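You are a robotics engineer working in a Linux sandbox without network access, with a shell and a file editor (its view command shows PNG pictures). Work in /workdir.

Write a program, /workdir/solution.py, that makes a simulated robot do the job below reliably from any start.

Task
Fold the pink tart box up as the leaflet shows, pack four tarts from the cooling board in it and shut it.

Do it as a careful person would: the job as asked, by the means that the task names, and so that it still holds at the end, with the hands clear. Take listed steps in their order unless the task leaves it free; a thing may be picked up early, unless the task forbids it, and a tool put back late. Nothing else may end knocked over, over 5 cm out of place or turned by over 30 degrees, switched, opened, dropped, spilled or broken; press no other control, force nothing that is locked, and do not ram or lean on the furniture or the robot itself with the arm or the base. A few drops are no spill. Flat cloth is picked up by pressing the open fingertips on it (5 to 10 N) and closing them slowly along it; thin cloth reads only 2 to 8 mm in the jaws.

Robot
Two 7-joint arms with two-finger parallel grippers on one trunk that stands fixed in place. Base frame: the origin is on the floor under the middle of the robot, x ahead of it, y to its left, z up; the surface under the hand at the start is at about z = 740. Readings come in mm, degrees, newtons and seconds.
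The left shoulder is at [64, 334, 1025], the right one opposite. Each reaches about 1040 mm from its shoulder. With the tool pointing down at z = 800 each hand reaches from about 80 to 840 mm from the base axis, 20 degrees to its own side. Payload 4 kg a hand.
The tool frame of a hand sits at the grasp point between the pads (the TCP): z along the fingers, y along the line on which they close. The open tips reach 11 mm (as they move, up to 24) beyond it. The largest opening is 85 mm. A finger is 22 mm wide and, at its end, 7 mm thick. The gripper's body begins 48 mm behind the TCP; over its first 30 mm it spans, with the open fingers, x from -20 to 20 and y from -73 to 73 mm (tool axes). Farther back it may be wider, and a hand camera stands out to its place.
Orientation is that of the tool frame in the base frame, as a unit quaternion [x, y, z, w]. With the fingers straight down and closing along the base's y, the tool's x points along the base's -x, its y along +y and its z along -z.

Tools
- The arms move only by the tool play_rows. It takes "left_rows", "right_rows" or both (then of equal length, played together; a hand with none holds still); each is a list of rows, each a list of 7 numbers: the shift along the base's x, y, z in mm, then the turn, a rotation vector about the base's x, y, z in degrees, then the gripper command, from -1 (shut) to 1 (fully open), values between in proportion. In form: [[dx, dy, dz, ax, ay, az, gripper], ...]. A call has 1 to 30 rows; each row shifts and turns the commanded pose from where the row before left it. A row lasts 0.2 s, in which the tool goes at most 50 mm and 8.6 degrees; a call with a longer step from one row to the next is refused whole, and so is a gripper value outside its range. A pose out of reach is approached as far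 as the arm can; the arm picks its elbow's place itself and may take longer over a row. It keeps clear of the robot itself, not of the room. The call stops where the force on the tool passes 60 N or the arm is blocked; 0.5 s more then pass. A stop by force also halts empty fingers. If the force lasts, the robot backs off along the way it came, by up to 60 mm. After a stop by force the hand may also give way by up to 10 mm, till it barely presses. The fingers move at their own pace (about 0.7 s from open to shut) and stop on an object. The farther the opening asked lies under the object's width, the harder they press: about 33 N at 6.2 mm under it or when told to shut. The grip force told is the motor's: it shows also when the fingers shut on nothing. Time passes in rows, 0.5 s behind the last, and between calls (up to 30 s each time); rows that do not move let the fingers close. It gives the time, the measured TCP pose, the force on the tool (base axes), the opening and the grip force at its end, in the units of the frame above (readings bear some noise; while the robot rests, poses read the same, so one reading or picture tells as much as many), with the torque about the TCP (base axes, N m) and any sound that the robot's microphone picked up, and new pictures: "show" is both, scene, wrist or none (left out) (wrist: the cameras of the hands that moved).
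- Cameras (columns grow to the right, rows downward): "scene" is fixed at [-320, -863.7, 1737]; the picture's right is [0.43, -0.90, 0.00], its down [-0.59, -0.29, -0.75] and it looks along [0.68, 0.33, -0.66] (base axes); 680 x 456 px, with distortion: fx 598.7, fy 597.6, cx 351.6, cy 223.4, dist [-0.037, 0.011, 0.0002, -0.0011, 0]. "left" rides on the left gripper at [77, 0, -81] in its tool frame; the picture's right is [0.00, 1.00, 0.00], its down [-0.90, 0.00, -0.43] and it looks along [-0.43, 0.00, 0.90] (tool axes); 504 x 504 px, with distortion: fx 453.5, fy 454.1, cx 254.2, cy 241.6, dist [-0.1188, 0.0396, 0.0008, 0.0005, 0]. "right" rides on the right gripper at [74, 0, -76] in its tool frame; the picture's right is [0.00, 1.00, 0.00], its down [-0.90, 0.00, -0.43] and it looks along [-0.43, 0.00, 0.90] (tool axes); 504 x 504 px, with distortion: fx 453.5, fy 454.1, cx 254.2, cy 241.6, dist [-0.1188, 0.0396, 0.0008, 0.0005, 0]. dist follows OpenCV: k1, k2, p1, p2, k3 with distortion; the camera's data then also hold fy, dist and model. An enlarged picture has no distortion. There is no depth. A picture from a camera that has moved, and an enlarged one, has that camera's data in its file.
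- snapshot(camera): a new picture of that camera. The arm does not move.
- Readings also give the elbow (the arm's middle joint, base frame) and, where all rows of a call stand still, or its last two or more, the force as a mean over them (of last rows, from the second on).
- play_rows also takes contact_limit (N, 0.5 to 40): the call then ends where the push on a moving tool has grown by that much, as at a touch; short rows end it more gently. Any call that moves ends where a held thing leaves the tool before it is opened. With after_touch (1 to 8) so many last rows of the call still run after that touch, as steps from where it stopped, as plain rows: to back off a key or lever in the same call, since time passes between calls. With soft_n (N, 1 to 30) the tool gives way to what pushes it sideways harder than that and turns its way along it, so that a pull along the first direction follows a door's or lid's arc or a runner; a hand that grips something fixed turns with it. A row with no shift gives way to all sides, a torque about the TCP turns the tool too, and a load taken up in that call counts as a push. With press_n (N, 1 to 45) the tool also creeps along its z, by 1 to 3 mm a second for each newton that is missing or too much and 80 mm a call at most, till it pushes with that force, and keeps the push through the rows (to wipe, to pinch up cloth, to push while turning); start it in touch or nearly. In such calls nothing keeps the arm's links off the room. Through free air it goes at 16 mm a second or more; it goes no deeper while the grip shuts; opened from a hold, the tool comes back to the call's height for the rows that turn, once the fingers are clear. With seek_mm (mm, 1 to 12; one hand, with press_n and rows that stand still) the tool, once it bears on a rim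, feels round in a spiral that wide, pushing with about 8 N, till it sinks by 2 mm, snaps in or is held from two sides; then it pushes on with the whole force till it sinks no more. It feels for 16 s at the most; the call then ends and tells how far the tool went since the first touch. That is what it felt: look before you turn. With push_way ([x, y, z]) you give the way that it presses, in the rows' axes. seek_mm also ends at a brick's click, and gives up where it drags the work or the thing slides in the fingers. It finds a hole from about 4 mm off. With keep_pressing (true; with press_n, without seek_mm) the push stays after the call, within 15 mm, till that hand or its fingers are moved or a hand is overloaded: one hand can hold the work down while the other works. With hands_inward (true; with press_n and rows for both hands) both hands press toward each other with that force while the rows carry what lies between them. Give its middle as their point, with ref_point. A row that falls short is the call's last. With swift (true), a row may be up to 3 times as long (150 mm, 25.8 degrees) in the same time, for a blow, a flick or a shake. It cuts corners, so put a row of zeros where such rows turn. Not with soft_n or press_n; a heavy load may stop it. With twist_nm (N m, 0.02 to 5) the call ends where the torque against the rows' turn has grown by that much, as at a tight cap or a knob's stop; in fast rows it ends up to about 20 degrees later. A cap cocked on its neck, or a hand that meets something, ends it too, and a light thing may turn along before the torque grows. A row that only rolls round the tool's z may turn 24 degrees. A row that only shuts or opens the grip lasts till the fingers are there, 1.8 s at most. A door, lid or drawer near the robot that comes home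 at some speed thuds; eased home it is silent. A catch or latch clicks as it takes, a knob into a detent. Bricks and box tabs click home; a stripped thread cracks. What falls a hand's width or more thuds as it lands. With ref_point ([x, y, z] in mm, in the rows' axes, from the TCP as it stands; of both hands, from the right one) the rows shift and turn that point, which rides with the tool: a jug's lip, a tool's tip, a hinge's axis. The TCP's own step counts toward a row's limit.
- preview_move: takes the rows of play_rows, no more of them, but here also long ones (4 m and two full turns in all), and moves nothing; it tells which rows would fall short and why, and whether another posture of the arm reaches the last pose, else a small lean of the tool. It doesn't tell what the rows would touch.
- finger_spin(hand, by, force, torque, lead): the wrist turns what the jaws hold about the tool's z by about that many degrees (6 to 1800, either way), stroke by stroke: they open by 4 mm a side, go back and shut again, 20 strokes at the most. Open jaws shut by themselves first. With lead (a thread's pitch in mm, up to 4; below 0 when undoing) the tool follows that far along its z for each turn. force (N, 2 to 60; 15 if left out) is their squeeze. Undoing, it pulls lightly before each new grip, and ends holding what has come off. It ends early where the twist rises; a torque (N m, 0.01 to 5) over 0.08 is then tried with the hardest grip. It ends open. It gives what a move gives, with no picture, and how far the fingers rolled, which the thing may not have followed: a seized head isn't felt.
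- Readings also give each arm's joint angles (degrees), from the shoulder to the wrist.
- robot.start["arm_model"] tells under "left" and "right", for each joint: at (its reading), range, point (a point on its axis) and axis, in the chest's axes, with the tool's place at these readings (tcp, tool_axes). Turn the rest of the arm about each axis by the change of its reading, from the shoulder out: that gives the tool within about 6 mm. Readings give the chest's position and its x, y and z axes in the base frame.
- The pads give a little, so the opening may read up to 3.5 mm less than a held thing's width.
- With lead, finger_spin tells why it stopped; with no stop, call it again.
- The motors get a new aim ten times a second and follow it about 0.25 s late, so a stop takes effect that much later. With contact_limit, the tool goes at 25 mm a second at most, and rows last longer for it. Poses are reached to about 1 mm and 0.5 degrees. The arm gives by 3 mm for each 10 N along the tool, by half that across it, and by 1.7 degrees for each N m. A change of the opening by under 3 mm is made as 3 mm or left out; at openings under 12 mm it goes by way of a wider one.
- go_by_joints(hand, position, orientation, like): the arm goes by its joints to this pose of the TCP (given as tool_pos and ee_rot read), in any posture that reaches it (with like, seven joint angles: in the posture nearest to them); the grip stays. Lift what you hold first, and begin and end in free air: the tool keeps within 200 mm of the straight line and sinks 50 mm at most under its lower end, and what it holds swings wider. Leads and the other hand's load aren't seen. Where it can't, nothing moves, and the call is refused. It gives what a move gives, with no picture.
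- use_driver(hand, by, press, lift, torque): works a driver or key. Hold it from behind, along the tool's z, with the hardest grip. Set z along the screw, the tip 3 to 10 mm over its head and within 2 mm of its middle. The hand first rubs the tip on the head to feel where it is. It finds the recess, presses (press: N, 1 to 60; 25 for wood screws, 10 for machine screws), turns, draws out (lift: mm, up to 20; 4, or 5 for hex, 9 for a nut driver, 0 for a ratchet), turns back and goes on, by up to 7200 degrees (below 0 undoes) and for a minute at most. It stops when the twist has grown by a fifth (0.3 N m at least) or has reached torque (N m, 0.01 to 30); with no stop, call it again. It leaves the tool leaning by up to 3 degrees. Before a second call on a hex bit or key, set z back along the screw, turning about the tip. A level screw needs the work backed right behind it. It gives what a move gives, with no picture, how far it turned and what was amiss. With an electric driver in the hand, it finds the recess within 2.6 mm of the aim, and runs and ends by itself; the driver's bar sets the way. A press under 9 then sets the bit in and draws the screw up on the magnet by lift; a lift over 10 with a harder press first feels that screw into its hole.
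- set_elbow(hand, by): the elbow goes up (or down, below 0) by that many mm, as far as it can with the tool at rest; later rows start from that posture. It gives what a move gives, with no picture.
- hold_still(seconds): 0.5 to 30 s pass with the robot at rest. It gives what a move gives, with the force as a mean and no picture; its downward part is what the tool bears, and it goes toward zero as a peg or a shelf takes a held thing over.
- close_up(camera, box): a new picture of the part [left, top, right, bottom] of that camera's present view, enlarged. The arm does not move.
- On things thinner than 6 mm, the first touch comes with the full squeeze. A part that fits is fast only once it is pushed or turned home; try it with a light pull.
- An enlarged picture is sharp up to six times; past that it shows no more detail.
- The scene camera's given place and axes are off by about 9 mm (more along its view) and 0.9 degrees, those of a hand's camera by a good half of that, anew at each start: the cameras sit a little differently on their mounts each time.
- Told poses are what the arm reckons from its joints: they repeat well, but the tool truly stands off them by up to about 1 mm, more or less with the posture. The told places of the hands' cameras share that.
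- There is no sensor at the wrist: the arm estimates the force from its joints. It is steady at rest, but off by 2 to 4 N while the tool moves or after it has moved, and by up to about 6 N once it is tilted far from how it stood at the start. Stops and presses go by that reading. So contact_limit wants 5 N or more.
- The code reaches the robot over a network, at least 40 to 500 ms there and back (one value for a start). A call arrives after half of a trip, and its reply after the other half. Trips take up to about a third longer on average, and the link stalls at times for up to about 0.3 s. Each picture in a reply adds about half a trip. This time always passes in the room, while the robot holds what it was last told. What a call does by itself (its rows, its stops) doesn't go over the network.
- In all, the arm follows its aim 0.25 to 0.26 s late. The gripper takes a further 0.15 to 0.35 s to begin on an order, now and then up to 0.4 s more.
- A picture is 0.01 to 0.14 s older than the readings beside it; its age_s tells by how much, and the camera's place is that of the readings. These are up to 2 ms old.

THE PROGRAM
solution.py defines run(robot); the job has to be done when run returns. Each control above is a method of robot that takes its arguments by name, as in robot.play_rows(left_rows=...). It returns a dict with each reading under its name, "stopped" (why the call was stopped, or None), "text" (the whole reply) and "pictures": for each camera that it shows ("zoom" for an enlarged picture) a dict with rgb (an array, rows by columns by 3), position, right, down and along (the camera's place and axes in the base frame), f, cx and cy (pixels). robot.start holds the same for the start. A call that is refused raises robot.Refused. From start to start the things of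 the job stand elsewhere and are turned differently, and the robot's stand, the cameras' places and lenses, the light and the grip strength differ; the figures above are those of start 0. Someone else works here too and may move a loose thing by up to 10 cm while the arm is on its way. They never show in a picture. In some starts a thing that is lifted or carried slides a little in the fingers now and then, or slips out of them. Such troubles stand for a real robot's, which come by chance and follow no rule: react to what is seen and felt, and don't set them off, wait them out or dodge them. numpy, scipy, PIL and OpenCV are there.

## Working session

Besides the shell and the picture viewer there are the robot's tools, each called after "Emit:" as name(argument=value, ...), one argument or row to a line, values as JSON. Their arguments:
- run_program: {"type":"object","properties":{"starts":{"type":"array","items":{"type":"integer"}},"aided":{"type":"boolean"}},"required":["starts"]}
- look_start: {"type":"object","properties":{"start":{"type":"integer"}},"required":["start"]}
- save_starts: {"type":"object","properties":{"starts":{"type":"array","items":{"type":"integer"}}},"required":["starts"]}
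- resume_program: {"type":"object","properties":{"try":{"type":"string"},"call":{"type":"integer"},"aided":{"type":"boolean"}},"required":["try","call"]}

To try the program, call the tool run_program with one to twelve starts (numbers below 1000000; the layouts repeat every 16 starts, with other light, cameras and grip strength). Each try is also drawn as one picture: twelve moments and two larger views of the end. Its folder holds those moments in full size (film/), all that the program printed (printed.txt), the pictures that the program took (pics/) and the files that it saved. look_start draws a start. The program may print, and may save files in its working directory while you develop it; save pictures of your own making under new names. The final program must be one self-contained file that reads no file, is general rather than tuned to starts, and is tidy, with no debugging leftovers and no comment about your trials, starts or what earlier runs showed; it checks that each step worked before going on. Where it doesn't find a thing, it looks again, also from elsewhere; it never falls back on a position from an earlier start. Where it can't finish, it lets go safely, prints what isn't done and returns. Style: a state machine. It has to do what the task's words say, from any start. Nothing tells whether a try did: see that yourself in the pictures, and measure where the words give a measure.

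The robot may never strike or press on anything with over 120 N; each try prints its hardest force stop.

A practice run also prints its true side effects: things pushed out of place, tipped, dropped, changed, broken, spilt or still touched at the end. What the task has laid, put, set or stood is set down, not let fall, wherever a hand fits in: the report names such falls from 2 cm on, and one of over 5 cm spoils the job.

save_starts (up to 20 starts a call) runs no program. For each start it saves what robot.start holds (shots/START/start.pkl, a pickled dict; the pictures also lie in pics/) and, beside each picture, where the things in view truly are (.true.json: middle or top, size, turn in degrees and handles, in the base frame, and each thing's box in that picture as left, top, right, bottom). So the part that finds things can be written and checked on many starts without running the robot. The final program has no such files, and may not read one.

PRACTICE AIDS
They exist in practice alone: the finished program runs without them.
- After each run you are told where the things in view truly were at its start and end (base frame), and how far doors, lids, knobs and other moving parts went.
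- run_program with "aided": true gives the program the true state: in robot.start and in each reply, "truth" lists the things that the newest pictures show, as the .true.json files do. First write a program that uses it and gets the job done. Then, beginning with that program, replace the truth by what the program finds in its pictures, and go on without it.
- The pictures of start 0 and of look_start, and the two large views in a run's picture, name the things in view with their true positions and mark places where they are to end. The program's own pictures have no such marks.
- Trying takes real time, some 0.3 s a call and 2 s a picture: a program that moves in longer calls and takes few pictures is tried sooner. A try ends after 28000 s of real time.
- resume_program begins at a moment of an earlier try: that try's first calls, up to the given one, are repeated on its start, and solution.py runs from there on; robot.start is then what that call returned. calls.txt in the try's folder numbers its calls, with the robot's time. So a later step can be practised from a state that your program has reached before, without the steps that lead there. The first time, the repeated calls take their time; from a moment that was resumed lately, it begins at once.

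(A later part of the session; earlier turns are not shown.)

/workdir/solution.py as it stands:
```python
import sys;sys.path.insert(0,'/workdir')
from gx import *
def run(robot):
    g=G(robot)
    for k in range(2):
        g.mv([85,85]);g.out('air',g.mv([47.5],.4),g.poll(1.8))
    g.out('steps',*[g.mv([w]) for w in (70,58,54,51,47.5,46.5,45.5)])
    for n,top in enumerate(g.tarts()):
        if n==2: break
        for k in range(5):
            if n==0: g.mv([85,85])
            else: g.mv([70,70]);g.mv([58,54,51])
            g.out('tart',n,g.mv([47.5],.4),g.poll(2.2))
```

```bash
cd /workdir && cat runs/089_start225/res.txt | cut -c1-400
```

```text
keys ['stopped', 'text', 'every row is in reach', 'truth', 'pictures']
keys ['stopped', 'text', 'taken', 'truth', 'pictures']
keys ['stopped', 'text', 'taken', 'truth', 'pictures']
keys ['stopped', 'text', 'taken', 'truth', 'pictures']
keys ['stopped', 'text', 'taken', 'truth', 'pictures']
keys ['stopped', 'text', 'taken', 'truth', 'pictures']
keys ['stopped', 'text', 'taken', 'truth', 'pictures']
keys ['stopped', 'text', 'taken', 'truth', 'pictures']
keys ['stopped', 'text', 'taken', 'truth', 'pictures']
keys ['stopped', 'text', 'taken', 'truth', 'pictures']
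keys ['stopped', 'text', 'taken', 'truth', 'pictures']
keys ['stopped', 'text', 'taken', 'truth', 'pictures']
keys ['stopped', 'text', 'taken', 'truth', 'pictures']
keys ['stopped', 'text', 'taken', 'truth', 'pictures']
keys ['stopped', 'text', 'taken', 'truth', 'pictures']
keys ['stopped', 'text', 'taken', 'truth', 'pictures']
keys ['stopped', 'text', 'taken', 'truth', 'pictures']
keys ['stopped', 'text', 'taken', 'truth', 'pictures']
keys ['stopped', 'text', 'taken', 'truth', 'pictures']
keys ['stopped', 'text', 'taken', 'truth', 'pictures']
keys ['stopped', 'text', 'taken', 'truth', 'pictures']
keys ['stopped', 'text', 'taken', 'truth', 'pictures']
keys ['stopped', 'text', 'taken', 'truth', 'pictures']
keys ['stopped', 'text', 'taken', 'truth', 'pictures']
keys ['stopped', 'text', 'taken', 'truth', 'pictures']
keys ['stopped', 'text', 'taken', 'truth', 'pictures']
keys ['stopped', 'text', 'taken', 'truth', 'pictures']
keys ['stopped', 'text', 'taken', 'truth', 'pictures']
keys ['stopped', 'text', 'taken', 'truth', 'pictures']
keys ['stopped', 'text', 'taken', 'truth', 'pictures']
keys ['stopped', 'text', 'taken', 'truth', 'pictures']
keys ['stopped', 'text', 'taken', 'truth', 'pictures']
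keys ['stopped', 'text', 'taken', 'truth', 'pictures']
keys ['stopped', 'text', 'taken', 'truth', 'pictures']
keys ['stopped', 'text', 'taken', 'truth', 'pictures']
keys ['stopped', 'text', 'taken', 'truth', 'pictures']
keys ['stopped', 'text', 'taken', 'truth', 'pictures']
keys ['stopped', 'text', 'taken', 'truth', 'pictures']
keys ['stopped', 'text', 'taken', 'truth', 'pictures']
keys ['stopped', 'text', 'taken', 'truth', 'pictures']
keys ['stopped', 'text', 'taken', 'truth', 'pictures']
keys ['stopped', 'text', 'taken', 'truth', 'pictures']
keys ['stopped', 'text', 'taken', 'truth', 'pictures']
keys ['stopped', 'text', 'taken', 'truth', 'pictures']
keys ['stopped', 'text', 'taken', 'truth', 'pictures']
keys ['stopped', 'text', 'taken', 'truth', 'pictures']
keys ['stopped', 'text', 'taken', 'truth', 'pictures']
keys ['stopped', 'text', 'taken', 'truth', 'pictures']
keys ['stopped', 'text', 'taken', 'truth', 'pictures']
keys ['stopped', 'text', 'taken', 'truth', 'pictures']
keys ['stopped', 'text', 'taken', 'truth', 'pictures']
keys ['stopped', 'text', 'taken', 'truth', 'pictures']
keys ['stopped', 'text', 'taken', 'truth', 'pictures']
keys ['stopped', 'text', 'taken', 'truth', 'pictures']
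keys ['stopped', 'text', 'taken', 'truth', 'pictures']
keys ['stopped', 'text', 'taken', 'truth', 'pictures']
keys ['stopped', 'text', 'taken', 'truth', 'pictures']
keys ['stopped', 'text', 'taken', 'truth', 'pictures']
keys ['stopped', 'text', 'taken', 'truth', 'pictures']
keys ['stopped', 'text', 'taken', 'truth', 'pictures']
keys ['stopped', 'text', 'taken', 'truth', 'pictures']
keys ['stopped', 'text', 'taken', 'truth', 'pictures']
keys ['stopped', 'text', 'taken', 'truth', 'pictures']
keys ['stopped', 'text', 'taken', 'truth', 'pictures']
keys ['stopped', 'text', 'taken', 'truth', 'pictures']
keys ['stopped', 'text', 'taken', 'truth', 'pictures']
keys ['stopped', 'text', 'taken', 'truth', 'pictures']
keys ['stopped', 'text', 'taken', 'truth', 'pictures']
keys ['stopped', 'text', 'taken', 'truth', 'pictures']
keys ['stopped', 'text', 'taken', 'truth', 'pictures']
keys ['stopped', 'text', 'taken', 'truth', 'pictures']
keys ['stopped', 'text', 'taken', 'truth', 'pictures']
keys ['stopped', 'text', 'taken', 'truth', 'pictures']
keys ['stopped', 'text', 'taken', 'truth', 'pictures']
keys ['stopped', 'text', 'taken', 'truth', 'pictures']
keys ['stopped', 'text', 'taken', 'truth', 'pictures']
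keys ['stopped', 'text', 'taken', 'truth', 'pictures']
keys ['stopped', 'text', 'taken', 'truth', 'pictures']
keys ['stopped', 'text', 'taken', 'truth', 'pictures']
keys ['stopped', 'text', 'taken', 'truth', 'pictures']
keys ['stopped', 'text', 'taken', 'truth', 'pictures']
keys ['stopped', 'text', 'taken', 'truth', 'pictures']
keys ['stopped', 'text', 'taken', 'truth', 'pictures']
keys ['stopped', 'text', 'taken', 'truth', 'pictures']
keys ['stopped', 'text', 'taken', 'truth', 'pictures']
keys ['stopped', 'text', 'taken', 'truth', 'pictures']
keys ['stopped', 'text', 'taken', 'truth', 'pictures']
keys ['stopped', 'text', 'taken', 'truth', 'pictures']
keys ['stopped', 'text', 'taken', 'truth', 'pictures']
keys ['stopped', 'text', 'taken', 'truth', 'pictures']
keys ['stopped', 'text', 'taken', 'truth', 'pictures']
keys ['stopped', 'text', 'taken', 'truth', 'pictures']
keys ['stopped', 'text', 'taken', 'truth', 'pictures']
keys ['stopped', 'text', 'taken', 'truth', 'pictures']
keys ['stopped', 'text', 'taken', 'truth', 'pictures']
keys ['stopped', 'text', 'taken', 'truth', 'pictures']
keys ['stopped', 'text', 'taken', 'truth', 'pictures']
keys ['stopped', 'text', 'taken', 'truth', 'pictures']
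keys ['stopped', 'text', 'taken', 'truth', 'pictures']
keys ['stopped', 'text', 'taken', 'truth', 'pictures']
keys ['stopped', 'text', 'taken', 'truth', 'pictures']
keys ['stopped', 'text', 'taken', 'truth', 'pictures']
keys ['stopped', 'text', 'taken', 'truth', 'pictures']
keys ['stopped', 'text', 'taken', 'truth', 'pictures']
keys ['stopped', 'text', 'taken', 'truth', 'pictures']
keys ['stopped', 'text', 'taken', 'truth', 'pictures']
keys ['stopped', 'text', 'taken', 'truth', 'pictures']
keys ['stopped', 'text', 'taken', 'truth', 'pictures']
keys ['stopped', 'text', 'taken', 'truth', 'pictures']
keys ['stopped', 'text', 'taken', 'truth', 'pictures']
keys ['stopped', 'text', 'taken', 'truth', 'pictures']
keys ['stopped', 'text', 'taken', 'truth', 'pictures']
keys ['stopped', 'text', 'taken', 'truth', 'pictures']
keys ['stopped', 'text', 'taken', 'truth', 'pictures']
keys ['stopped', 'text', 'taken', 'truth', 'pictures']
keys ['stopped', 'text', 'taken', 'truth', 'pictures']
keys ['stopped', 'text', 'taken', 'truth', 'pictures']
keys ['stopped', 'text', 'taken', 'truth', 'pictures']
keys ['stopped', 'text', 'taken', 'truth', 'pictures']
keys ['stopped', 'text', 'taken', 'truth', 'pictures']
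keys ['stopped', 'text', 'taken', 'truth', 'pictures']
keys ['stopped', 'text', 'taken', 'truth', 'pictures']
keys ['stopped', 'text', 'taken', 'truth', 'pictures']
keys ['stopped', 'text', 'taken', 'truth', 'pictures']
keys ['stopped', 'text', 'taken', 'truth', 'pictures']
keys ['stopped', 'text', 'taken', 'truth', 'pictures']
keys ['stopped', 'text', 'taken', 'truth', 'pictures']
keys ['stopped', 'text', 'taken', 'truth', 'pictures']
keys ['stopped', 'text', 'taken', 'truth', 'pictures']
keys ['stopped', 'text', 'taken', 'truth', 'pictures']
keys ['stopped', 'text', 'taken', 'truth', 'pictures']
keys ['stopped', 'text', 'taken', 'truth', 'pictures']
keys ['stopped', 'text', 'taken', 'truth', 'pictures']
keys ['stopped', 'text', 'taken', 'truth', 'pictures']
keys ['stopped', 'text', 'taken', 'truth', 'pictures']
keys ['stopped', 'text', 'taken', 'truth', 'pictures']
keys ['stopped', 'text', 'taken', 'truth', 'pictures']
keys ['stopped', 'text', 'taken', 'truth', 'pictures']
keys ['stopped', 'text', 'taken', 'truth', 'pictures']
keys ['stopped', 'text', 'taken', 'truth', 'pictures']
keys ['stopped', 'text', 'taken', 'truth', 'pictures']
keys ['stopped', 'text', 'taken', 'truth', 'pictures']
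keys ['stopped', 'text', 'taken', 'truth', 'pictures']
keys ['stopped', 'text', 'taken', 'truth', 'pictures']
keys ['stopped', 'text', 'taken', 'truth', 'pictures']
keys ['stopped', 'text', 'taken', 'truth', 'pictures']
keys ['stopped', 'text', 'taken', 'truth', 'pictures']
keys ['stopped', 'text', 'taken', 'truth', 'pictures']
keys ['stopped', 'text', 'taken', 'truth', 'pictures']
keys ['stopped', 'text', 'taken', 'truth', 'pictures']
keys ['stopped', 'text', 'taken', 'truth', 'pictures']
keys ['stopped', 'text', 'taken', 'truth', 'pictures']
keys ['stopped', 'text', 'taken', 'truth', 'pictures']
keys ['stopped', 'text', 'taken', 'truth', 'pictures']
keys ['stopped', 'text', 'taken', 'truth', 'pictures']
keys ['stopped', 'text', 'taken', 'truth', 'pictures']
keys ['stopped', 'text', 'taken', 'truth', 'pictures']
keys ['stopped', 'text', 'taken', 'truth', 'pictures']
keys ['stopped', 'text', 'taken', 'truth', 'pictures']
keys ['stopped', 'text', 'taken', 'truth', 'pictures']
keys ['stopped', 'text', 'taken', 'truth', 'pictures']
keys ['stopped', 'text', 'taken', 'truth', 'pictures']
keys ['stopped', 'text', 'taken', 'truth', 'pictures']
keys ['stopped', 'text', 'taken', 'truth', 'pictures']
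keys ['stopped', 'text', 'taken', 'truth', 'pictures']
keys ['stopped', 'text', 'taken', 'truth', 'pictures']
keys ['stopped', 'text', 'taken', 'truth', 'pictures']
keys ['stopped', 'text', 'taken', 'truth', 'pictures']
keys ['stopped', 'text', 'taken', 'truth', 'pictures']
keys ['stopped', 'text', 'taken', 'truth', 'pictures']
keys ['stopped', 'text', 'taken', 'truth', 'pictures']
keys ['stopped', 'text', 'taken', 'truth', 'pictures']
keys ['stopped', 'text', 'taken', 'truth', 'pictures']
keys ['stopped', 'text', 'taken', 'truth', 'pictures']
keys ['stopped', 'text', 'taken', 'truth', 'pictures']
keys ['stopped', 'text', 'taken', 'truth', 'pictures']
keys ['stopped', 'text', 'taken', 'truth', 'pictures']
keys ['stopped', 'text', 'taken', 'truth', 'pictures']
keys ['stopped', 'text', 'taken', 'truth', 'pictures']
keys ['stopped', 'text', 'taken', 'truth', 'pictures']
keys ['stopped', 'text', 'taken', 'truth', 'pictures']
keys ['stopped', 'text', 'taken', 'truth', 'pictures']
keys ['stopped', 'text', 'taken', 'truth', 'pictures']
keys ['stopped', 'text', 'taken', 'truth', 'pictures']
keys ['stopped', 'text', 'taken', 'truth', 'pictures']
keys ['stopped', 'text', 'taken', 'truth', 'pictures']
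keys ['stopped', 'text', 'taken', 'truth', 'pictures']
keys ['stopped', 'text', 'taken', 'truth', 'pictures']
keys ['stopped', 'text', 'taken', 'truth', 'pictures']
keys ['stopped', 'text', 'taken', 'truth', 'pictures']
keys ['stopped', 'text', 'taken', 'truth', 'pictures']
keys ['stopped', 'text', 'taken', 'truth', 'pictures']
keys ['stopped', 'text', 'taken', 'truth', 'pictures']
keys ['stopped', 'text', 'taken', 'truth', 'pictures']
keys ['stopped', 'text', 'taken', 'truth', 'pictures']
keys ['stopped', 'text', 'taken', 'truth', 'pictures']
keys ['stopped', 'text', 'taken', 'truth', 'pictures']
keys ['stopped', 'text', 'taken', 'truth', 'pictures']
keys ['stopped', 'text', 'taken', 'truth', 'pictures']
keys ['stopped', 'text', 'taken', 'truth', 'pictures']
keys ['stopped', 'text', 'taken', 'truth', 'pictures']
keys ['stopped', 'text', 'taken', 'truth', 'pictures']
keys ['stopped', 'text', 'taken', 'truth', 'pictures']
keys ['stopped', 'text', 'taken', 'truth', 'pictures']
keys ['stopped', 'text', 'taken', 'truth', 'pictures']
keys ['stopped', 'text', 'taken', 'truth', 'pictures']
keys ['stopped', 'text', 'taken', 'truth', 'pictures']
keys ['stopped', 'text', 'taken', 'truth', 'pictures']
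keys ['stopped', 'text', 'taken', 'truth', 'pictures']
keys ['stopped', 'text', 'taken', 'truth', 'pictures']
keys ['stopped', 'text', 'taken', 'truth', 'pictures']
keys ['stopped', 'text', 'taken', 'truth', 'pictures']
keys ['stopped', 'text', 'taken', 'truth', 'pictures']
keys ['stopped', 'text', 'taken', 'truth', 'pictures']
keys ['stopped', 'text', 'taken', 'truth', 'pictures']
keys ['stopped', 'text', 'taken', 'truth', 'pictures']
keys ['stopped', 'text', 'taken', 'truth', 'pictures']
keys ['stopped', 'text', 'taken', 'truth', 'pictures']
keys ['stopped', 'text', 'taken', 'truth', 'pictures']
keys ['stopped', 'text', 'taken', 'truth', 'pictures']
keys ['stopped', 'text', 'taken', 'truth', 'pictures']
keys ['stopped', 'text', 'taken', 'truth', 'pictures']
keys ['stopped', 'text', 'taken', 'truth', 'pictures']
keys ['stopped', 'text', 'taken', 'truth', 'pictures']
keys ['stopped', 'text', 'taken', 'truth', 'pictures']
keys ['stopped', 'text', 'taken', 'truth', 'pictures']
keys ['stopped', 'text', 'taken', 'truth', 'pictures']
keys ['stopped', 'text', 'taken', 'truth', 'pictures']
keys ['stopped', 'text', 'taken', 'truth', 'pictures']
keys ['stopped', 'text', 'taken', 'truth', 'pictures']
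keys ['stopped', 'text', 'taken', 'truth', 'pictures']
keys ['stopped', 'text', 'taken', 'truth', 'pictures']
keys ['stopped', 'text', 'taken', 'truth', 'pictures']
keys ['stopped', 'text', 'taken', 'truth', 'pictures']
keys ['stopped', 'text', 'taken', 'truth', 'pictures']
keys ['stopped', 'text', 'taken', 'truth', 'pictures']
keys ['stopped', 'text', 'taken', 'truth', 'pictures']
keys ['stopped', 'text', 'taken', 'truth', 'pictures']
keys ['stopped', 'text', 'taken', 'truth', 'pictures']
keys ['stopped', 'text', 'taken', 'truth', 'pictures']
keys ['stopped', 'text', 'taken', 'truth', 'pictures']
keys ['stopped', 'text', 'taken', 'truth', 'pictures']
keys ['stopped', 'text', 'taken', 'truth', 'pictures']
keys ['stopped', 'text', 'taken', 'truth', 'pictures']
keys ['stopped', 'text', 'taken', 'truth', 'pictures']
keys ['stopped', 'text', 'taken', 'truth', 'pictures']
keys ['stopped', 'text', 'taken', 'truth', 'pictures']
keys ['stopped', 'text', 'taken', 'truth', 'pictures']
keys ['stopped', 'text', 'taken', 'truth', 'pictures']
keys ['stopped', 'text', 'taken', 'truth', 'pictures']
keys ['stopped', 'text', 'taken', 'truth', 'pictures']
keys ['stopped', 'text', 'taken', 'truth', 'pictures']
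keys ['stopped', 'text', 'taken', 'truth', 'pictures']
keys ['stopped', 'text', 'taken', 'truth', 'pictures']
keys ['stopped', 'text', 'taken', 'truth', 'pictures']
keys ['stopped', 'text', 'taken', 'truth', 'pictures']
keys ['stopped', 'text', 'taken', 'truth', 'pictures']
keys ['stopped', 'text', 'taken', 'truth', 'pictures']
keys ['stopped', 'text', 'taken', 'truth', 'pictures']
keys ['stopped', 'text', 'taken', 'truth', 'pictures']
keys ['stopped', 'text', 'taken', 'truth', 'pictures']
keys ['stopped', 'text', 'taken', 'truth', 'pictures']
keys ['stopped', 'text', 'taken', 'truth', 'pictures']
keys ['stopped', 'text', 'taken', 'truth', 'pictures']
keys ['stopped', 'text', 'taken', 'truth', 'pictures']
keys ['stopped', 'text', 'taken', 'truth', 'pictures']
keys ['stopped', 'text', 'taken', 'truth', 'pictures']
keys ['stopped', 'text', 'taken', 'truth', 'pictures']
keys ['stopped', 'text', 'taken', 'truth', 'pictures']
keys ['stopped', 'text', 'taken', 'truth', 'pictures']
keys ['stopped', 'text', 'taken', 'truth', 'pictures']
keys ['stopped', 'text', 'taken', 'truth', 'pictures']
keys ['stopped', 'text', 'taken', 'truth', 'pictures']
< truncated lines 274-65902 >
...ctures']
keys ['stopped', 'text', 'taken', 'truth', 'pictures']
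keys ['stopped', 'text', 'taken', 'truth', 'pictures']
keys ['stopped', 'text', 'taken', 'truth', 'pictures']
keys ['stopped', 'text', 'taken', 'truth', 'pictures']
keys ['stopped', 'text', 'taken', 'truth', 'pictures']
keys ['stopped', 'text', 'taken', 'truth', 'pictures']
keys ['stopped', 'text', 'taken', 'truth', 'pictures']
keys ['stopped', 'text', 'taken', 'truth', 'pictures']
keys ['stopped', 'text', 'taken', 'truth', 'pictures']
keys ['stopped', 'text', 'taken', 'truth', 'pictures']
keys ['stopped', 'text', 'taken', 'truth', 'pictures']
keys ['stopped', 'text', 'taken', 'truth', 'pictures']
keys ['stopped', 'text', 'taken', 'truth', 'pictures']
keys ['stopped', 'text', 'taken', 'truth', 'pictures']
keys ['stopped', 'text', 'taken', 'truth', 'pictures']
keys ['stopped', 'text', 'taken', 'truth', 'pictures']
keys ['stopped', 'text', 'taken', 'truth', 'pictures']
keys ['stopped', 'text', 'taken', 'truth', 'pictures']
keys ['stopped', 'text', 'taken', 'truth', 'pictures']
keys ['stopped', 'text', 'taken', 'truth', 'pictures']
keys ['stopped', 'text', 'taken', 'truth', 'pictures']
keys ['stopped', 'text', 'taken', 'truth', 'pictures']
keys ['stopped', 'text', 'taken', 'truth', 'pictures']
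keys ['stopped', 'text', 'taken', 'truth', 'pictures']
keys ['stopped', 'text', 'taken', 'truth', 'pictures']
keys ['stopped', 'text', 'taken', 'truth', 'pictures']
keys ['stopped', 'text', 'taken', 'truth', 'pictures']
keys ['stopped', 'text', 'taken', 'truth', 'pictures']
keys ['stopped', 'text', 'taken', 'truth', 'pictures']
keys ['stopped', 'text', 'taken', 'truth', 'pictures']
keys ['stopped', 'text', 'taken', 'truth', 'pictures']
keys ['stopped', 'text', 'taken', 'truth', 'pictures']
keys ['stopped', 'text', 'taken', 'truth', 'pictures']
keys ['stopped', 'text', 'taken', 'truth', 'pictures']
keys ['stopped', 'text', 'taken', 'truth', 'pictures']
keys ['stopped', 'text', 'taken', 'truth', 'pictures']
keys ['stopped', 'text', 'taken', 'truth', 'pictures']
keys ['stopped', 'text', 'taken', 'truth', 'pictures']
keys ['stopped', 'text', 'taken', 'truth', 'pictures']
keys ['stopped', 'text', 'taken', 'truth', 'pictures']
keys ['stopped', 'text', 'taken', 'truth', 'pictures']
keys ['stopped', 'text', 'taken', 'truth', 'pictures']
keys ['stopped', 'text', 'taken', 'truth', 'pictures']
keys ['stopped', 'text', 'taken', 'truth', 'pictures']
keys ['stopped', 'text', 'taken', 'truth', 'pictures']
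keys ['stopped', 'text', 'taken', 'truth', 'pictures']
keys ['stopped', 'text', 'taken', 'truth', 'pictures']
keys ['stopped', 'text', 'taken', 'truth', 'pictures']
keys ['stopped', 'text', 'taken', 'truth', 'pictures']
keys ['stopped', 'text', 'taken', 'truth', 'pictures']
keys ['stopped', 'text', 'taken', 'truth', 'pictures']
keys ['stopped', 'text', 'taken', 'truth', 'pictures']
keys ['stopped', 'text', 'taken', 'truth', 'pictures']
keys ['stopped', 'text', 'taken', 'truth', 'pictures']
keys ['stopped', 'text', 'taken', 'truth', 'pictures']
keys ['stopped', 'text', 'taken', 'truth', 'pictures']
keys ['stopped', 'text', 'taken', 'truth', 'pictures']
keys ['stopped', 'text', 'taken', 'truth', 'pictures']
keys ['stopped', 'text', 'taken', 'truth', 'pictures']
keys ['stopped', 'text', 'taken', 'truth', 'pictures']
keys ['stopped', 'text', 'taken', 'truth', 'pictures']
keys ['stopped', 'text', 'taken', 'truth', 'pictures']
keys ['stopped', 'text', 'taken', 'truth', 'pictures']
keys ['stopped', 'text', 'taken', 'truth', 'pictures']
keys ['stopped', 'text', 'taken', 'truth', 'pictures']
keys ['stopped', 'text', 'taken', 'truth', 'pictures']
keys ['stopped', 'text', 'taken', 'truth', 'pictures']
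keys ['stopped', 'text', 'taken', 'truth', 'pictures']
keys ['stopped', 'text', 'taken', 'truth', 'pictures']
keys ['stopped', 'text', 'taken', 'truth', 'pictures']
keys ['stopped', 'text', 'taken', 'truth', 'pictures']
keys ['stopped', 'text', 'taken', 'truth', 'pictures']
keys ['stopped', 'text', 'taken', 'truth', 'pictures']
keys ['stopped', 'text', 'taken', 'truth', 'pictures']
keys ['stopped', 'text', 'taken', 'truth', 'pictures']
keys ['stopped', 'text', 'taken', 'truth', 'pictures']
keys ['stopped', 'text', 'taken', 'truth', 'pictures']
keys ['stopped', 'text', 'taken', 'truth', 'pictures']
keys ['stopped', 'text', 'taken', 'truth', 'pictures']
keys ['stopped', 'text', 'taken', 'truth', 'pictures']
keys ['stopped', 'text', 'taken', 'truth', 'pictures']
keys ['stopped', 'text', 'taken', 'truth', 'pictures']
keys ['stopped', 'text', 'taken', 'truth', 'pictures']
keys ['stopped', 'text', 'taken', 'truth', 'pictures']
keys ['stopped', 'text', 'taken', 'truth', 'pictures']
keys ['stopped', 'text', 'taken', 'truth', 'pictures']
keys ['stopped', 'text', 'taken', 'truth', 'pictures']
keys ['stopped', 'text', 'taken', 'truth', 'pictures']
keys ['stopped', 'text', 'taken', 'truth', 'pictures']
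keys ['stopped', 'text', 'taken', 'truth', 'pictures']
keys ['stopped', 'text', 'taken', 'truth', 'pictures']
keys ['stopped', 'text', 'taken', 'truth', 'pictures']
keys ['stopped', 'text', 'taken', 'truth', 'pictures']
keys ['stopped', 'text', 'taken', 'truth', 'pictures']
keys ['stopped', 'text', 'taken', 'truth', 'pictures']
keys ['stopped', 'text', 'taken', 'truth', 'pictures']
keys ['stopped', 'text', 'taken', 'truth', 'pictures']
keys ['stopped', 'text', 'taken', 'truth', 'pictures']
keys ['stopped', 'text', 'taken', 'truth', 'pictures']
keys ['stopped', 'text', 'taken', 'truth', 'pictures']
keys ['stopped', 'text', 'taken', 'truth', 'pictures']
keys ['stopped', 'text', 'taken', 'truth', 'pictures']
keys ['stopped', 'text', 'taken', 'truth', 'pictures']
keys ['stopped', 'text', 'taken', 'truth', 'pictures']
keys ['stopped', 'text', 'taken', 'truth', 'pictures']
keys ['stopped', 'text', 'taken', 'truth', 'pictures']
keys ['stopped', 'text', 'taken', 'truth', 'pictures']
keys ['stopped', 'text', 'taken', 'truth', 'pictures']
keys ['stopped', 'text', 'taken', 'truth', 'pictures']
keys ['stopped', 'text', 'taken', 'truth', 'pictures']
keys ['stopped', 'text', 'taken', 'truth', 'pictures']
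keys ['stopped', 'text', 'taken', 'truth', 'pictures']
keys ['stopped', 'text', 'taken', 'truth', 'pictures']
keys ['stopped', 'text', 'taken', 'truth', 'pictures']
keys ['stopped', 'text', 'taken', 'truth', 'pictures']
keys ['stopped', 'text', 'taken', 'truth', 'pictures']
keys ['stopped', 'text', 'taken', 'truth', 'pictures']
keys ['stopped', 'text', 'taken', 'truth', 'pictures']
keys ['stopped', 'text', 'taken', 'truth', 'pictures']
keys ['stopped', 'text', 'taken', 'truth', 'pictures']
keys ['stopped', 'text', 'taken', 'truth', 'pictures']
keys ['stopped', 'text', 'taken', 'truth', 'pictures']
keys ['stopped', 'text', 'taken', 'truth', 'pictures']
keys ['stopped', 'text', 'taken', 'truth', 'pictures']
keys ['stopped', 'text', 'taken', 'truth', 'pictures']
keys ['stopped', 'text', 'taken', 'truth', 'pictures']
keys ['stopped', 'text', 'taken', 'truth', 'pictures']
keys ['stopped', 'text', 'taken', 'truth', 'pictures']
keys ['stopped', 'text', 'taken', 'truth', 'pictures']
keys ['stopped', 'text', 'taken', 'truth', 'pictures']
keys ['stopped', 'text', 'taken', 'truth', 'pictures']
keys ['stopped', 'text', 'taken', 'truth', 'pictures']
keys ['stopped', 'text', 'taken', 'truth', 'pictures']
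keys ['stopped', 'text', 'taken', 'truth', 'pictures']
keys ['stopped', 'text', 'taken', 'truth', 'pictures']
keys ['stopped', 'text', 'taken', 'truth', 'pictures']
keys ['stopped', 'text', 'taken', 'truth', 'pictures']
keys ['stopped', 'text', 'taken', 'truth', 'pictures']
keys ['stopped', 'text', 'taken', 'truth', 'pictures']
keys ['stopped', 'text', 'taken', 'truth', 'pictures']
keys ['stopped', 'text', 'taken', 'truth', 'pictures']
keys ['stopped', 'text', 'taken', 'truth', 'pictures']
keys ['stopped', 'text', 'taken', 'truth', 'pictures']
keys ['stopped', 'text', 'taken', 'truth', 'pictures']
keys ['stopped', 'text', 'taken', 'truth', 'pictures']
keys ['stopped', 'text', 'taken', 'truth', 'pictures']
keys ['stopped', 'text', 'taken', 'truth', 'pictures']
keys ['stopped', 'text', 'taken', 'truth', 'pictures']
keys ['stopped', 'text', 'taken', 'truth', 'pictures']
keys ['stopped', 'text', 'taken', 'truth', 'pictures']
keys ['stopped', 'text', 'taken', 'truth', 'pictures']
keys ['stopped', 'text', 'taken', 'truth', 'pictures']
keys ['stopped', 'text', 'taken', 'truth', 'pictures']
keys ['stopped', 'text', 'taken', 'truth', 'pictures']
keys ['stopped', 'text', 'taken', 'truth', 'pictures']
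keys ['stopped', 'text', 'taken', 'truth', 'pictures']
keys ['stopped', 'text', 'taken', 'truth', 'pictures']
keys ['stopped', 'text', 'taken', 'truth', 'pictures']
keys ['stopped', 'text', 'taken', 'truth', 'pictures']
keys ['stopped', 'text', 'taken', 'truth', 'pictures']
keys ['stopped', 'text', 'taken', 'truth', 'pictures']
keys ['stopped', 'text', 'taken', 'truth', 'pictures']
keys ['stopped', 'text', 'taken', 'truth', 'pictures']
keys ['stopped', 'text', 'taken', 'truth', 'pictures']
keys ['stopped', 'text', 'taken', 'truth', 'pictures']
keys ['stopped', 'text', 'taken', 'truth', 'pictures']
keys ['stopped', 'text', 'taken', 'truth', 'pictures']
keys ['stopped', 'text', 'taken', 'truth', 'pictures']
keys ['stopped', 'text', 'taken', 'truth', 'pictures']
keys ['stopped', 'text', 'taken', 'truth', 'pictures']
keys ['stopped', 'text', 'taken', 'truth', 'pictures']
keys ['stopped', 'text', 'taken', 'truth', 'pictures']
keys ['stopped', 'text', 'taken', 'truth', 'pictures']
keys ['stopped', 'text', 'taken', 'truth', 'pictures']
keys ['stopped', 'text', 'taken', 'truth', 'pictures']
keys ['stopped', 'text', 'taken', 'truth', 'pictures']
keys ['stopped', 'text', 'taken', 'truth', 'pictures']
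keys ['stopped', 'text', 'taken', 'truth', 'pictures']
keys ['stopped', 'text', 'taken', 'truth', 'pictures']
keys ['stopped', 'text', 'taken', 'truth', 'pictures']
keys ['stopped', 'text', 'taken', 'truth', 'pictures']
keys ['stopped', 'text', 'taken', 'truth', 'pictures']
keys ['stopped', 'text', 'taken', 'truth', 'pictures']
keys ['stopped', 'text', 'taken', 'truth', 'pictures']
keys ['stopped', 'text', 'taken', 'truth', 'pictures']
keys ['stopped', 'text', 'taken', 'truth', 'pictures']
keys ['stopped', 'text', 'taken', 'truth', 'pictures']
keys ['stopped', 'text', 'taken', 'truth', 'pictures']
keys ['stopped', 'text', 'taken', 'truth', 'pictures']
keys ['stopped', 'text', 'taken', 'truth', 'pictures']
keys ['stopped', 'text', 'taken', 'truth', 'pictures']
keys ['stopped', 'text', 'taken', 'truth', 'pictures']
keys ['stopped', 'text', 'taken', 'truth', 'pictures']
keys ['stopped', 'text', 'taken', 'truth', 'pictures']
keys ['stopped', 'text', 'taken', 'truth', 'pictures']
keys ['stopped', 'text', 'taken', 'truth', 'pictures']
keys ['stopped', 'text', 'taken', 'truth', 'pictures']
keys ['stopped', 'text', 'taken', 'truth', 'pictures']
keys ['stopped', 'text', 'taken', 'truth', 'pictures']
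keys ['stopped', 'text', 'taken', 'truth', 'pictures']
keys ['stopped', 'text', 'taken', 'truth', 'pictures']
keys ['stopped', 'text', 'taken', 'truth', 'pictures']
keys ['stopped', 'text', 'taken', 'truth', 'pictures']
keys ['stopped', 'text', 'taken', 'truth', 'pictures']
keys ['stopped', 'text', 'taken', 'truth', 'pictures']
keys ['stopped', 'text', 'taken', 'truth', 'pictures']
keys ['stopped', 'text', 'taken', 'truth', 'pictures']
keys ['stopped', 'text', 'taken', 'truth', 'pictures']
keys ['stopped', 'text', 'taken', 'truth', 'pictures']
keys ['stopped', 'text', 'taken', 'truth', 'pictures']
keys ['stopped', 'text', 'taken', 'truth', 'pictures']
keys ['stopped', 'text', 'taken', 'truth', 'pictures']
keys ['stopped', 'text', 'taken', 'truth', 'pictures']
keys ['stopped', 'text', 'taken', 'truth', 'pictures']
keys ['stopped', 'text', 'taken', 'truth', 'pictures']
keys ['stopped', 'text', 'taken', 'truth', 'pictures']
keys ['stopped', 'text', 'taken', 'truth', 'pictures']
keys ['stopped', 'text', 'taken', 'truth', 'pictures']
keys ['stopped', 'text', 'taken', 'truth', 'pictures']
keys ['stopped', 'text', 'taken', 'truth', 'pictures']
keys ['stopped', 'text', 'taken', 'truth', 'pictures']
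keys ['stopped', 'text', 'taken', 'truth', 'pictures']
keys ['stopped', 'text', 'taken', 'truth', 'pictures']
keys ['stopped', 'text', 'taken', 'truth', 'pictures']
keys ['stopped', 'text', 'taken', 'truth', 'pictures']
keys ['stopped', 'text', 'taken', 'truth', 'pictures']
keys ['stopped', 'text', 'taken', 'truth', 'pictures']
keys ['stopped', 'text', 'taken', 'truth', 'pictures']
keys ['stopped', 'text', 'taken', 'truth', 'pictures']
keys ['stopped', 'text', 'taken', 'truth', 'pictures']
keys ['stopped', 'text', 'taken', 'truth', 'pictures']
keys ['stopped', 'text', 'taken', 'truth', 'pictures']
keys ['stopped', 'text', 'taken', 'truth', 'pictures']
keys ['stopped', 'text', 'taken', 'truth', 'pictures']
keys ['stopped', 'text', 'taken', 'truth', 'pictures']
keys ['stopped', 'text', 'taken', 'truth', 'pictures']
keys ['stopped', 'text', 'taken', 'truth', 'pictures']
keys ['stopped', 'text', 'taken', 'truth', 'pictures']
keys ['stopped', 'text', 'taken', 'truth', 'pictures']
keys ['stopped', 'text', 'taken', 'truth', 'pictures']
keys ['stopped', 'text', 'taken', 'truth', 'pictures']
keys ['stopped', 'text', 'taken', 'truth', 'pictures']
keys ['stopped', 'text', 'taken', 'truth', 'pictures']
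keys ['stopped', 'text', 'taken', 'truth', 'pictures']
keys ['stopped', 'text', 'taken', 'truth', 'pictures']
keys ['stopped', 'text', 'taken', 'truth', 'pictures']
keys ['stopped', 'text', 'taken', 'truth', 'pictures']
keys ['stopped', 'text', 'taken', 'truth', 'pictures']
keys ['stopped', 'text', 'taken', 'truth', 'pictures']
keys ['stopped', 'text', 'taken', 'truth', 'pictures']
keys ['stopped', 'text', 'taken', 'truth', 'pictures']
keys ['stopped', 'text', 'taken', 'truth', 'pictures']
keys ['stopped', 'text', 'taken', 'truth', 'pictures']
keys ['stopped', 'text', 'taken', 'truth', 'pictures']
keys ['stopped', 'text', 'taken', 'truth', 'pictures']
keys ['stopped', 'text', 'taken', 'truth', 'pictures']
keys ['stopped', 'text', 'taken', 'truth', 'pictures']
keys ['stopped', 'text', 'taken', 'truth', 'pictures']
keys ['stopped', 'text', 'taken', 'truth', 'pictures']
keys ['stopped', 'text', 'taken', 'truth', 'pictures']
keys ['stopped', 'text', 'taken', 'truth', 'pictures']
keys ['stopped', 'text', 'taken', 'truth', 'pictures']
keys ['stopped', 'text', 'taken', 'truth', 'pictures']
keys ['stopped', 'text', 'taken', 'truth', 'pictures']
keys ['stopped', 'text', 'taken', 'truth', 'pictures']
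keys ['stopped', 'text', 'taken', 'truth', 'pictures']
keys ['stopped', 'text', 'taken', 'truth', 'pictures']
keys ['stopped', 'text', 'taken', 'truth', 'pictures']
keys ['stopped', 'text', 'taken', 'truth', 'pictures']
keys ['stopped', 'text', 'taken', 'truth', 'pictures']
keys ['stopped', 'text', 'taken', 'truth', 'pictures']
keys ['stopped', 'text', 'taken', 'truth', 'pictures']
```

```bash
cd /workdir && cp good_088.py solution.py && cmp core.py solution.py && wc -l solution.py && df -h . | tail -1 && ls | head -100
```

```text
1965 solution.py
/dev/vda        252G   38G   44G  46% /
__pycache__
clear.py
core.py
dev.py
devrun.py
drv.py
dry.py
dv.py
ears.py
ed.py
ends.py
ends_087.png
ends_088.png
exp_grip.py
good_088.py
grips.py
gx.py
lg.py
lib.py
lib_proto.py
pics
picseq.py
roll.py
runs
seq_087_start210.png
seq_087_start213.png
seq_088_start222.png
seq_088_start225.png
seq_088_start226.png
sheet.py
shots
solution.py
src
src_087
stages.py
stages_proto.py
start0
stats.py
t1.py
t2.py
t3.py
t4.py
t5.py
t6.py
t7.py
t_c.py
t_edge.py
t_edge2.py
t_edge3.py
t_edge4.py
t_g.py
t_held.py
t_load.py
t_o.py
t_s.py
t_s2.py
t_same.py
t_v.py
tab.py
v
```

```bash
cd /workdir && grep -n "def grip_tart" -A60 solution.py | head -140; grep -n "TART_GRIP\|TIGHTER_GRIP" solution.py
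```

```text
1570:    def grip_tart(self, arm):
1571-        """Close in short steps, which keep the jaws from overshooting into the pastry."""
1572-        arm.move(BASE, [Pose(opening=opening) for opening in TART_GRIP] + [PAUSE, PAUSE])
1573-        arm.wait(0.7)
1574-        if arm.read('finger_force') < 0.6:
1575-            arm.move(BASE, [Pose(opening=TIGHTER_GRIP), PAUSE, PAUSE])
1576-
1577-    def check_load(self, arm):
1578-        """If this hand carries a tart, check that it is still held and see where it sits."""
1579-        if arm is not self.carrier:
1580-            return
1581-        view, (position, axes, _) = self.picture(arm.side), arm.pose()
1582-        top = position + axes @ self.in_hand
1583-        merit, found = max([(0, top)] + [seen for seen in find_tarts(view, top, 12, 1.0)
1584-                                         if np.linalg.norm(seen[1] - top) < 14], key=lambda seen: seen[0])
1585-        if merit < 0.68 and arm.read('finger_force') < 0.35:
1586-            self.carrier = None
1587-            arm.move(BASE, [Pose(opening=58), PAUSE])
1588-            raise Failure('the tart is not in the fingers')
1589-        self.in_hand = (found - position) @ axes
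1590-
1591-    # ---- states
1592-
1593-    def find_box(self):
1594-        """Look for the blank in the scene picture, adding views of the right hand until it shows."""
1595-        self.stand_aside()
1596-        views = []
1597-        for spot in (None, (560, -450), (620, -100), (620, 200), (400, -650)):
1598-            if spot is not None:
1599-                views.append(self.picture_of(self.right, vec(*spot, self.state['z']), 520, tilt=35))
1600-            scene = self.picture('scene')
1601-            self.state.update(x=600.0, y=-200.0, yaw=0.0)
1602-            if self.sight.locate([scene, *views], 560, range(0, 360, 4)) > 0.45:
1603-                return 'survey' if self.table is None else 'place_box'
1604-        raise Failure('the box was not found')
1605-
1606-    def survey(self):
1607-        """Feel the table's height through the blank, calibrate the right camera and map the table."""
1608-        arm = self.right
1609-        view = self.picture_of(arm, self.box.to_base((30, 70, 0)), 470)
1610-        if self.sight.locate([view], 140, range(-40, 41, 2)) < 0.45:
1611-            raise Failure('the box is not where it was seen')
1612-        box, axes = self.box, self.upright(self.box, [(20, 55, 0), (20, 55, 60)])
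1613-        spot = Pose(vec(20, 55, CARD) - lowest_point(axes), axes, 0)
1614-        arm.travel(box, shifted(spot, 0, 0, 50))
1615-        arm.touches(box, shifted(spot, 0, 0, -40), 7, step=3)
1616-        self.state['z'] = self.probe(box, arm.pose(box)._replace(opening=0)) - CARD
1617-        arm.rise(box, 120)
1618-        views = [self.picture_of(arm, box.to_base((x, y, 0)), distance, roll) for x, y, distance, roll in (
1619-            (0, 0, 310, 75), (40, -170, 450, 0), (30, 70, 470, 0), (40, 260, 450, 0), (0, 110, 310, -75))]
1620-        self.calibrate_on(views, 15)
1621-        for nearer in (0, 150, 250):
1622-            if nearer:
1623-                spot = self.box.origin + heading(arm.homeward(BASE, self.box.origin)) * nearer
1624-                views.append(self.picture_of(arm, spot, 450, tilt=10))
1625-            table = Table(self.sight, views)
1626-            if table.support > 65:
1627-                self.table = table
1628-                return 'place_box'
1629-        raise Failure("the table's edge was not found")
1630-
999:TART_GRIP, TIGHTER_GRIP = (58, 54, 51, 47.5), 44.4  # openings
1572:        arm.move(BASE, [Pose(opening=opening) for opening in TART_GRIP] + [PAUSE, PAUSE])
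1575:            arm.move(BASE, [Pose(opening=TIGHTER_GRIP), PAUSE, PAUSE])
```

```bash
cd /workdir && rm -rf runs/089_start225 && sed -n 1780,1965p solution.py
```

```text
        inside = [top for top in map(self.box.from_base, self.tarts) if np.abs(top[:2]).max() < 66]
        inside.sort(key=lambda top: min(np.linalg.norm(slot - top) for slot in SLOTS))

        def free_of(tops):
            return [slot for slot in SLOTS if all(np.linalg.norm(slot - top) > 52 for top in tops)]

        piled = any(np.linalg.norm(a - b) < 47 for a, b in itertools.combinations(inside, 2))
        if not piled and len(inside) >= 4:
            return 'shut_lid'
        if not piled and len(inside) + len(free_of(inside)) >= 4:
            self.slot = free_of(inside)[0]
            return 'find_tart'
        stray = inside.pop()
        self.tart = self.box.to_base(stray)
        self.slot = min(free_of(inside) or SLOTS, key=lambda slot: np.linalg.norm(slot - stray))
        return 'pick_tart'

    def find_tart(self):
        """Choose a tart. The nearest is kept for the last place, where the tool cannot lean."""
        level = UP * (BOARD + TART_TOP)
        middle = self.box.origin + level

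        def outside(view):
            tops = [top for _, top in find_tarts(view, middle, 600, 2.0)]
            return [top for top in tops if np.abs(self.box.from_base(top)[:2]).max() > 90]

        def guesses():
            if self.board is not None:
                yield self.board
            self.park(self.right)
            yield from outside(self.picture('scene'))[:2]
            yield from self.box.to_base(level + [(-40, -300, 0), (-220, -260, 0), (-220, -60, 0)])

        for guess in guesses():
            self.tarts = outside(self.picture_of(self.right, guess, 420, tilt=20))
            if self.tarts:
                tops = sorted(self.tarts, key=lambda top: self.grasp(top)[0])
                self.board, self.tart = np.mean(tops, 0), tops[min(1, len(tops) - 1)]
                return 'pick_tart'
        raise Failure('no tart was found')

    def pick_tart(self):
        """Fix the tart's place from two views and check it in a third before gripping it."""
        top, rays = self.tart, []
        _, arm, axes = self.grasp(top)
        opening = 70 if self.finger_room(top, axes) > 12 else 61
        self.park(arm.other)
        for side in (-55, 0):
            pose = backed(self.tart_pose(top, axes, opening), 80)
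            self.approach(arm, BASE, [shifted(pose, *(axes[:, 1] * side + UP * 25)), backed(pose, -80)])
            eye, top = self.sight_tart(arm, top)
            rays.append((eye, unit(top - eye)))
        top, gap = nearest_to(rays)
        if gap > 2.5 or not -4 < top[2] - self.state['z'] - TART_TOP < BOARD + 13:
            raise Failure('the tart moved while it was looked at')
        pose = self.tart_pose(top, axes, opening)
        arm.move(BASE, [shifted(pose, 0, 0, 30), PAUSE])
        if np.linalg.norm(self.sight_tart(arm, top)[1] - top) > 6:
            raise Failure('the tart moved while the hand came down')
        if arm.touches(BASE, pose, 6):
            raise Failure('the fingers came down on something')
        self.grip_tart(arm)
        self.carrier, self.source, self.in_hand = arm, Pose(top, axes), (top - pose.position) @ axes
        self.carry(Pose(vec(*top[:2], self.state['z'] + LOW_CARRY), axes), step=10)
        self.check_load(arm)
        return 'place_tart'

    def place_tart(self):
        """Carry the tart low to the box, lift it over the wall and set it down in its place."""
        arm, box, slot = self.carrier, self.box, self.slot
        here = arm.pose(box)
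        top = here.position + here.axes @ self.in_hand
        lean = 45 if slot[0] * slot[1] > 0 else bearing(-slot)
        axes = turn(UP * wrap(lean + 180 - bearing(here.axes[:, 0]))) @ here.axes
        shares = np.linspace(0, 1, 200)
        line = top + shares[:, None] * (slot - top)
        gate = line[np.argmax(np.abs(line[:, :2]).max(1) < 118)]
        spin = turn_vector(axes @ here.axes.T)
        self.carry(Pose(box.to_base((*gate[:2], LOW_CARRY)), box.axes @ turn(spin / 2) @ here.axes))
        self.check_load(arm)
        self.carry(Pose(box.to_base((*gate[:2], HIGH_CARRY)), box.axes @ turn(spin / 2) @ here.axes),
                   Pose(box.to_base((*slot[:2], HIGH_CARRY)), box.axes @ axes))
        self.check_load(arm)
        if arm.touches(BASE, self.holding_at(box.to_base(slot + UP * 25), box.axes @ axes), 6):
            raise Failure('the tart met something on its way into the box')
        self.set_down(box.to_base(slot), box.axes @ axes)
        return 'check_box'

    def shut_lid(self):
        """Swing the lid over and tuck it in; the next state checks that it stays shut."""
        if self.sight.unsure:
            self.look(self.right, 0)
            if not self.placed_within(35):
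                raise Astray('the box has left its place at the edge')
        self.park(self.right)
        self.sight.unsure = [{'back wall': range(12, 93, 4), 'lid': range(-12, 97, 4)}]
        self.swing_lid_over()
        self.tuck_lid_in()
        return 'stow_box'

    def stow_box(self):
        """Check that the lid stays shut, and push the box wholly onto the table."""
        arm = self.left
        self.park(self.right)
        for _ in range(4):
            self.look(arm, 0)
            if self.state['back wall'] < 82 or self.state['back wall'] + self.state['lid'] < 176:
                raise Failure('the lid is not shut')
            box, lack = self.box, 90 - min(self.edge_at(-84), self.edge_at(84))
            if lack < 9:
                return 'done'
            y = np.clip(self.edge_at(-84) - self.edge_at(84), -30, 30)
            axes = arm.stance(box, [(78 - lack, y, 23), (110, y, 80)], (50, 46, 56), (0, -15, 15))
            wall = Crease((76.4, y, CARD / 2), (1, 0, 0), UP, 44).touch(axes, 90, 23)._replace(opening=0)
            self.approach(arm, box, [shifted(wall, 25, 0, 60), wall, shifted(wall, -lack, 0, 0)])
            arm.move(box, [shifted(wall, 12, 0, 0)])
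            arm.move(box, [shifted(wall, -lack, 0, 0), PAUSE], step=6)
            arm.move(box, [shifted(wall, 15 - lack, 0, 0), shifted(wall, 25 - lack, 0, 70)])
            self.state['x'], self.state['y'], _ = box.to_base((-lack, 0, 0))
        raise Failure('the box could not be pushed back from the edge')

    # ---- the machine

    def withdraw(self, arm):
        """Set down what a hand holds and take it out of the work."""
        arm.settle()
        if arm is self.carrier:
            self.put_back()
        elif not arm.holding:
            if 3 < arm.read('width') < 25:
                arm.move(BASE, [Pose(opening=32), PAUSE])
            if arm.pose(self.box).position[2] < 120:
                arm.move(BASE, [backed(Pose(arm.position, arm.axes), 60)], step=15)
        arm.rise(self.box, 200)

    def make_room(self, arm):
        """Move a hand that is in free air away from the other one."""
        arm.settle()
        if arm.pose(self.box).position[2] > 120:
            away = unit((arm.position - arm.other.position) * (1, 1, 0))
            arm.move(BASE, [Pose(arm.position + 100 * away)])

    def recover(self):
        """Take both hands out of the work, the holding one last, and then park them."""
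        arms = sorted((self.left, self.right), key=lambda arm: arm.holding is not None)
        actions = [(self.withdraw, arm) for arm in arms]
        if self.table is not None:
            actions += [(self.park, self.right), (self.park, self.left)]
        for action, arm in actions:
            for hindered in (False, True):
                try:
                    if hindered:
                        self.make_room(arm.other)
                    action(arm)
                    break
                except (Failure, self.robot.Refused) as failure:
                    print(f'While letting go: {failure}')

    def step(self, state):
        """Do one state and return the name of the next."""
        return getattr(self, state)()

    def run(self, state='find_box'):
        """Go from state to state; give up when one of them has failed four times."""
        failures, reached = Counter(), 0
        while state != 'done':
            if state in GOALS:
                reached = list(GOALS).index(state)
            try:
                state = self.step(state)
            except (Failure, self.robot.Refused) as failure:
                print(f'{state}: {failure}')
                failures[state] += 1
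                self.recover()
                if failures[state] > 3:
                    print('Not done:', ', '.join(list(GOALS.values())[reached:]))
                    return
                if isinstance(failure, Astray):
                    self.after_placing, state = state, 'place_box'
                else:
                    state = AGAIN.get(state, state)
        self.recover()


def run(robot):
    Job(robot).run()
```

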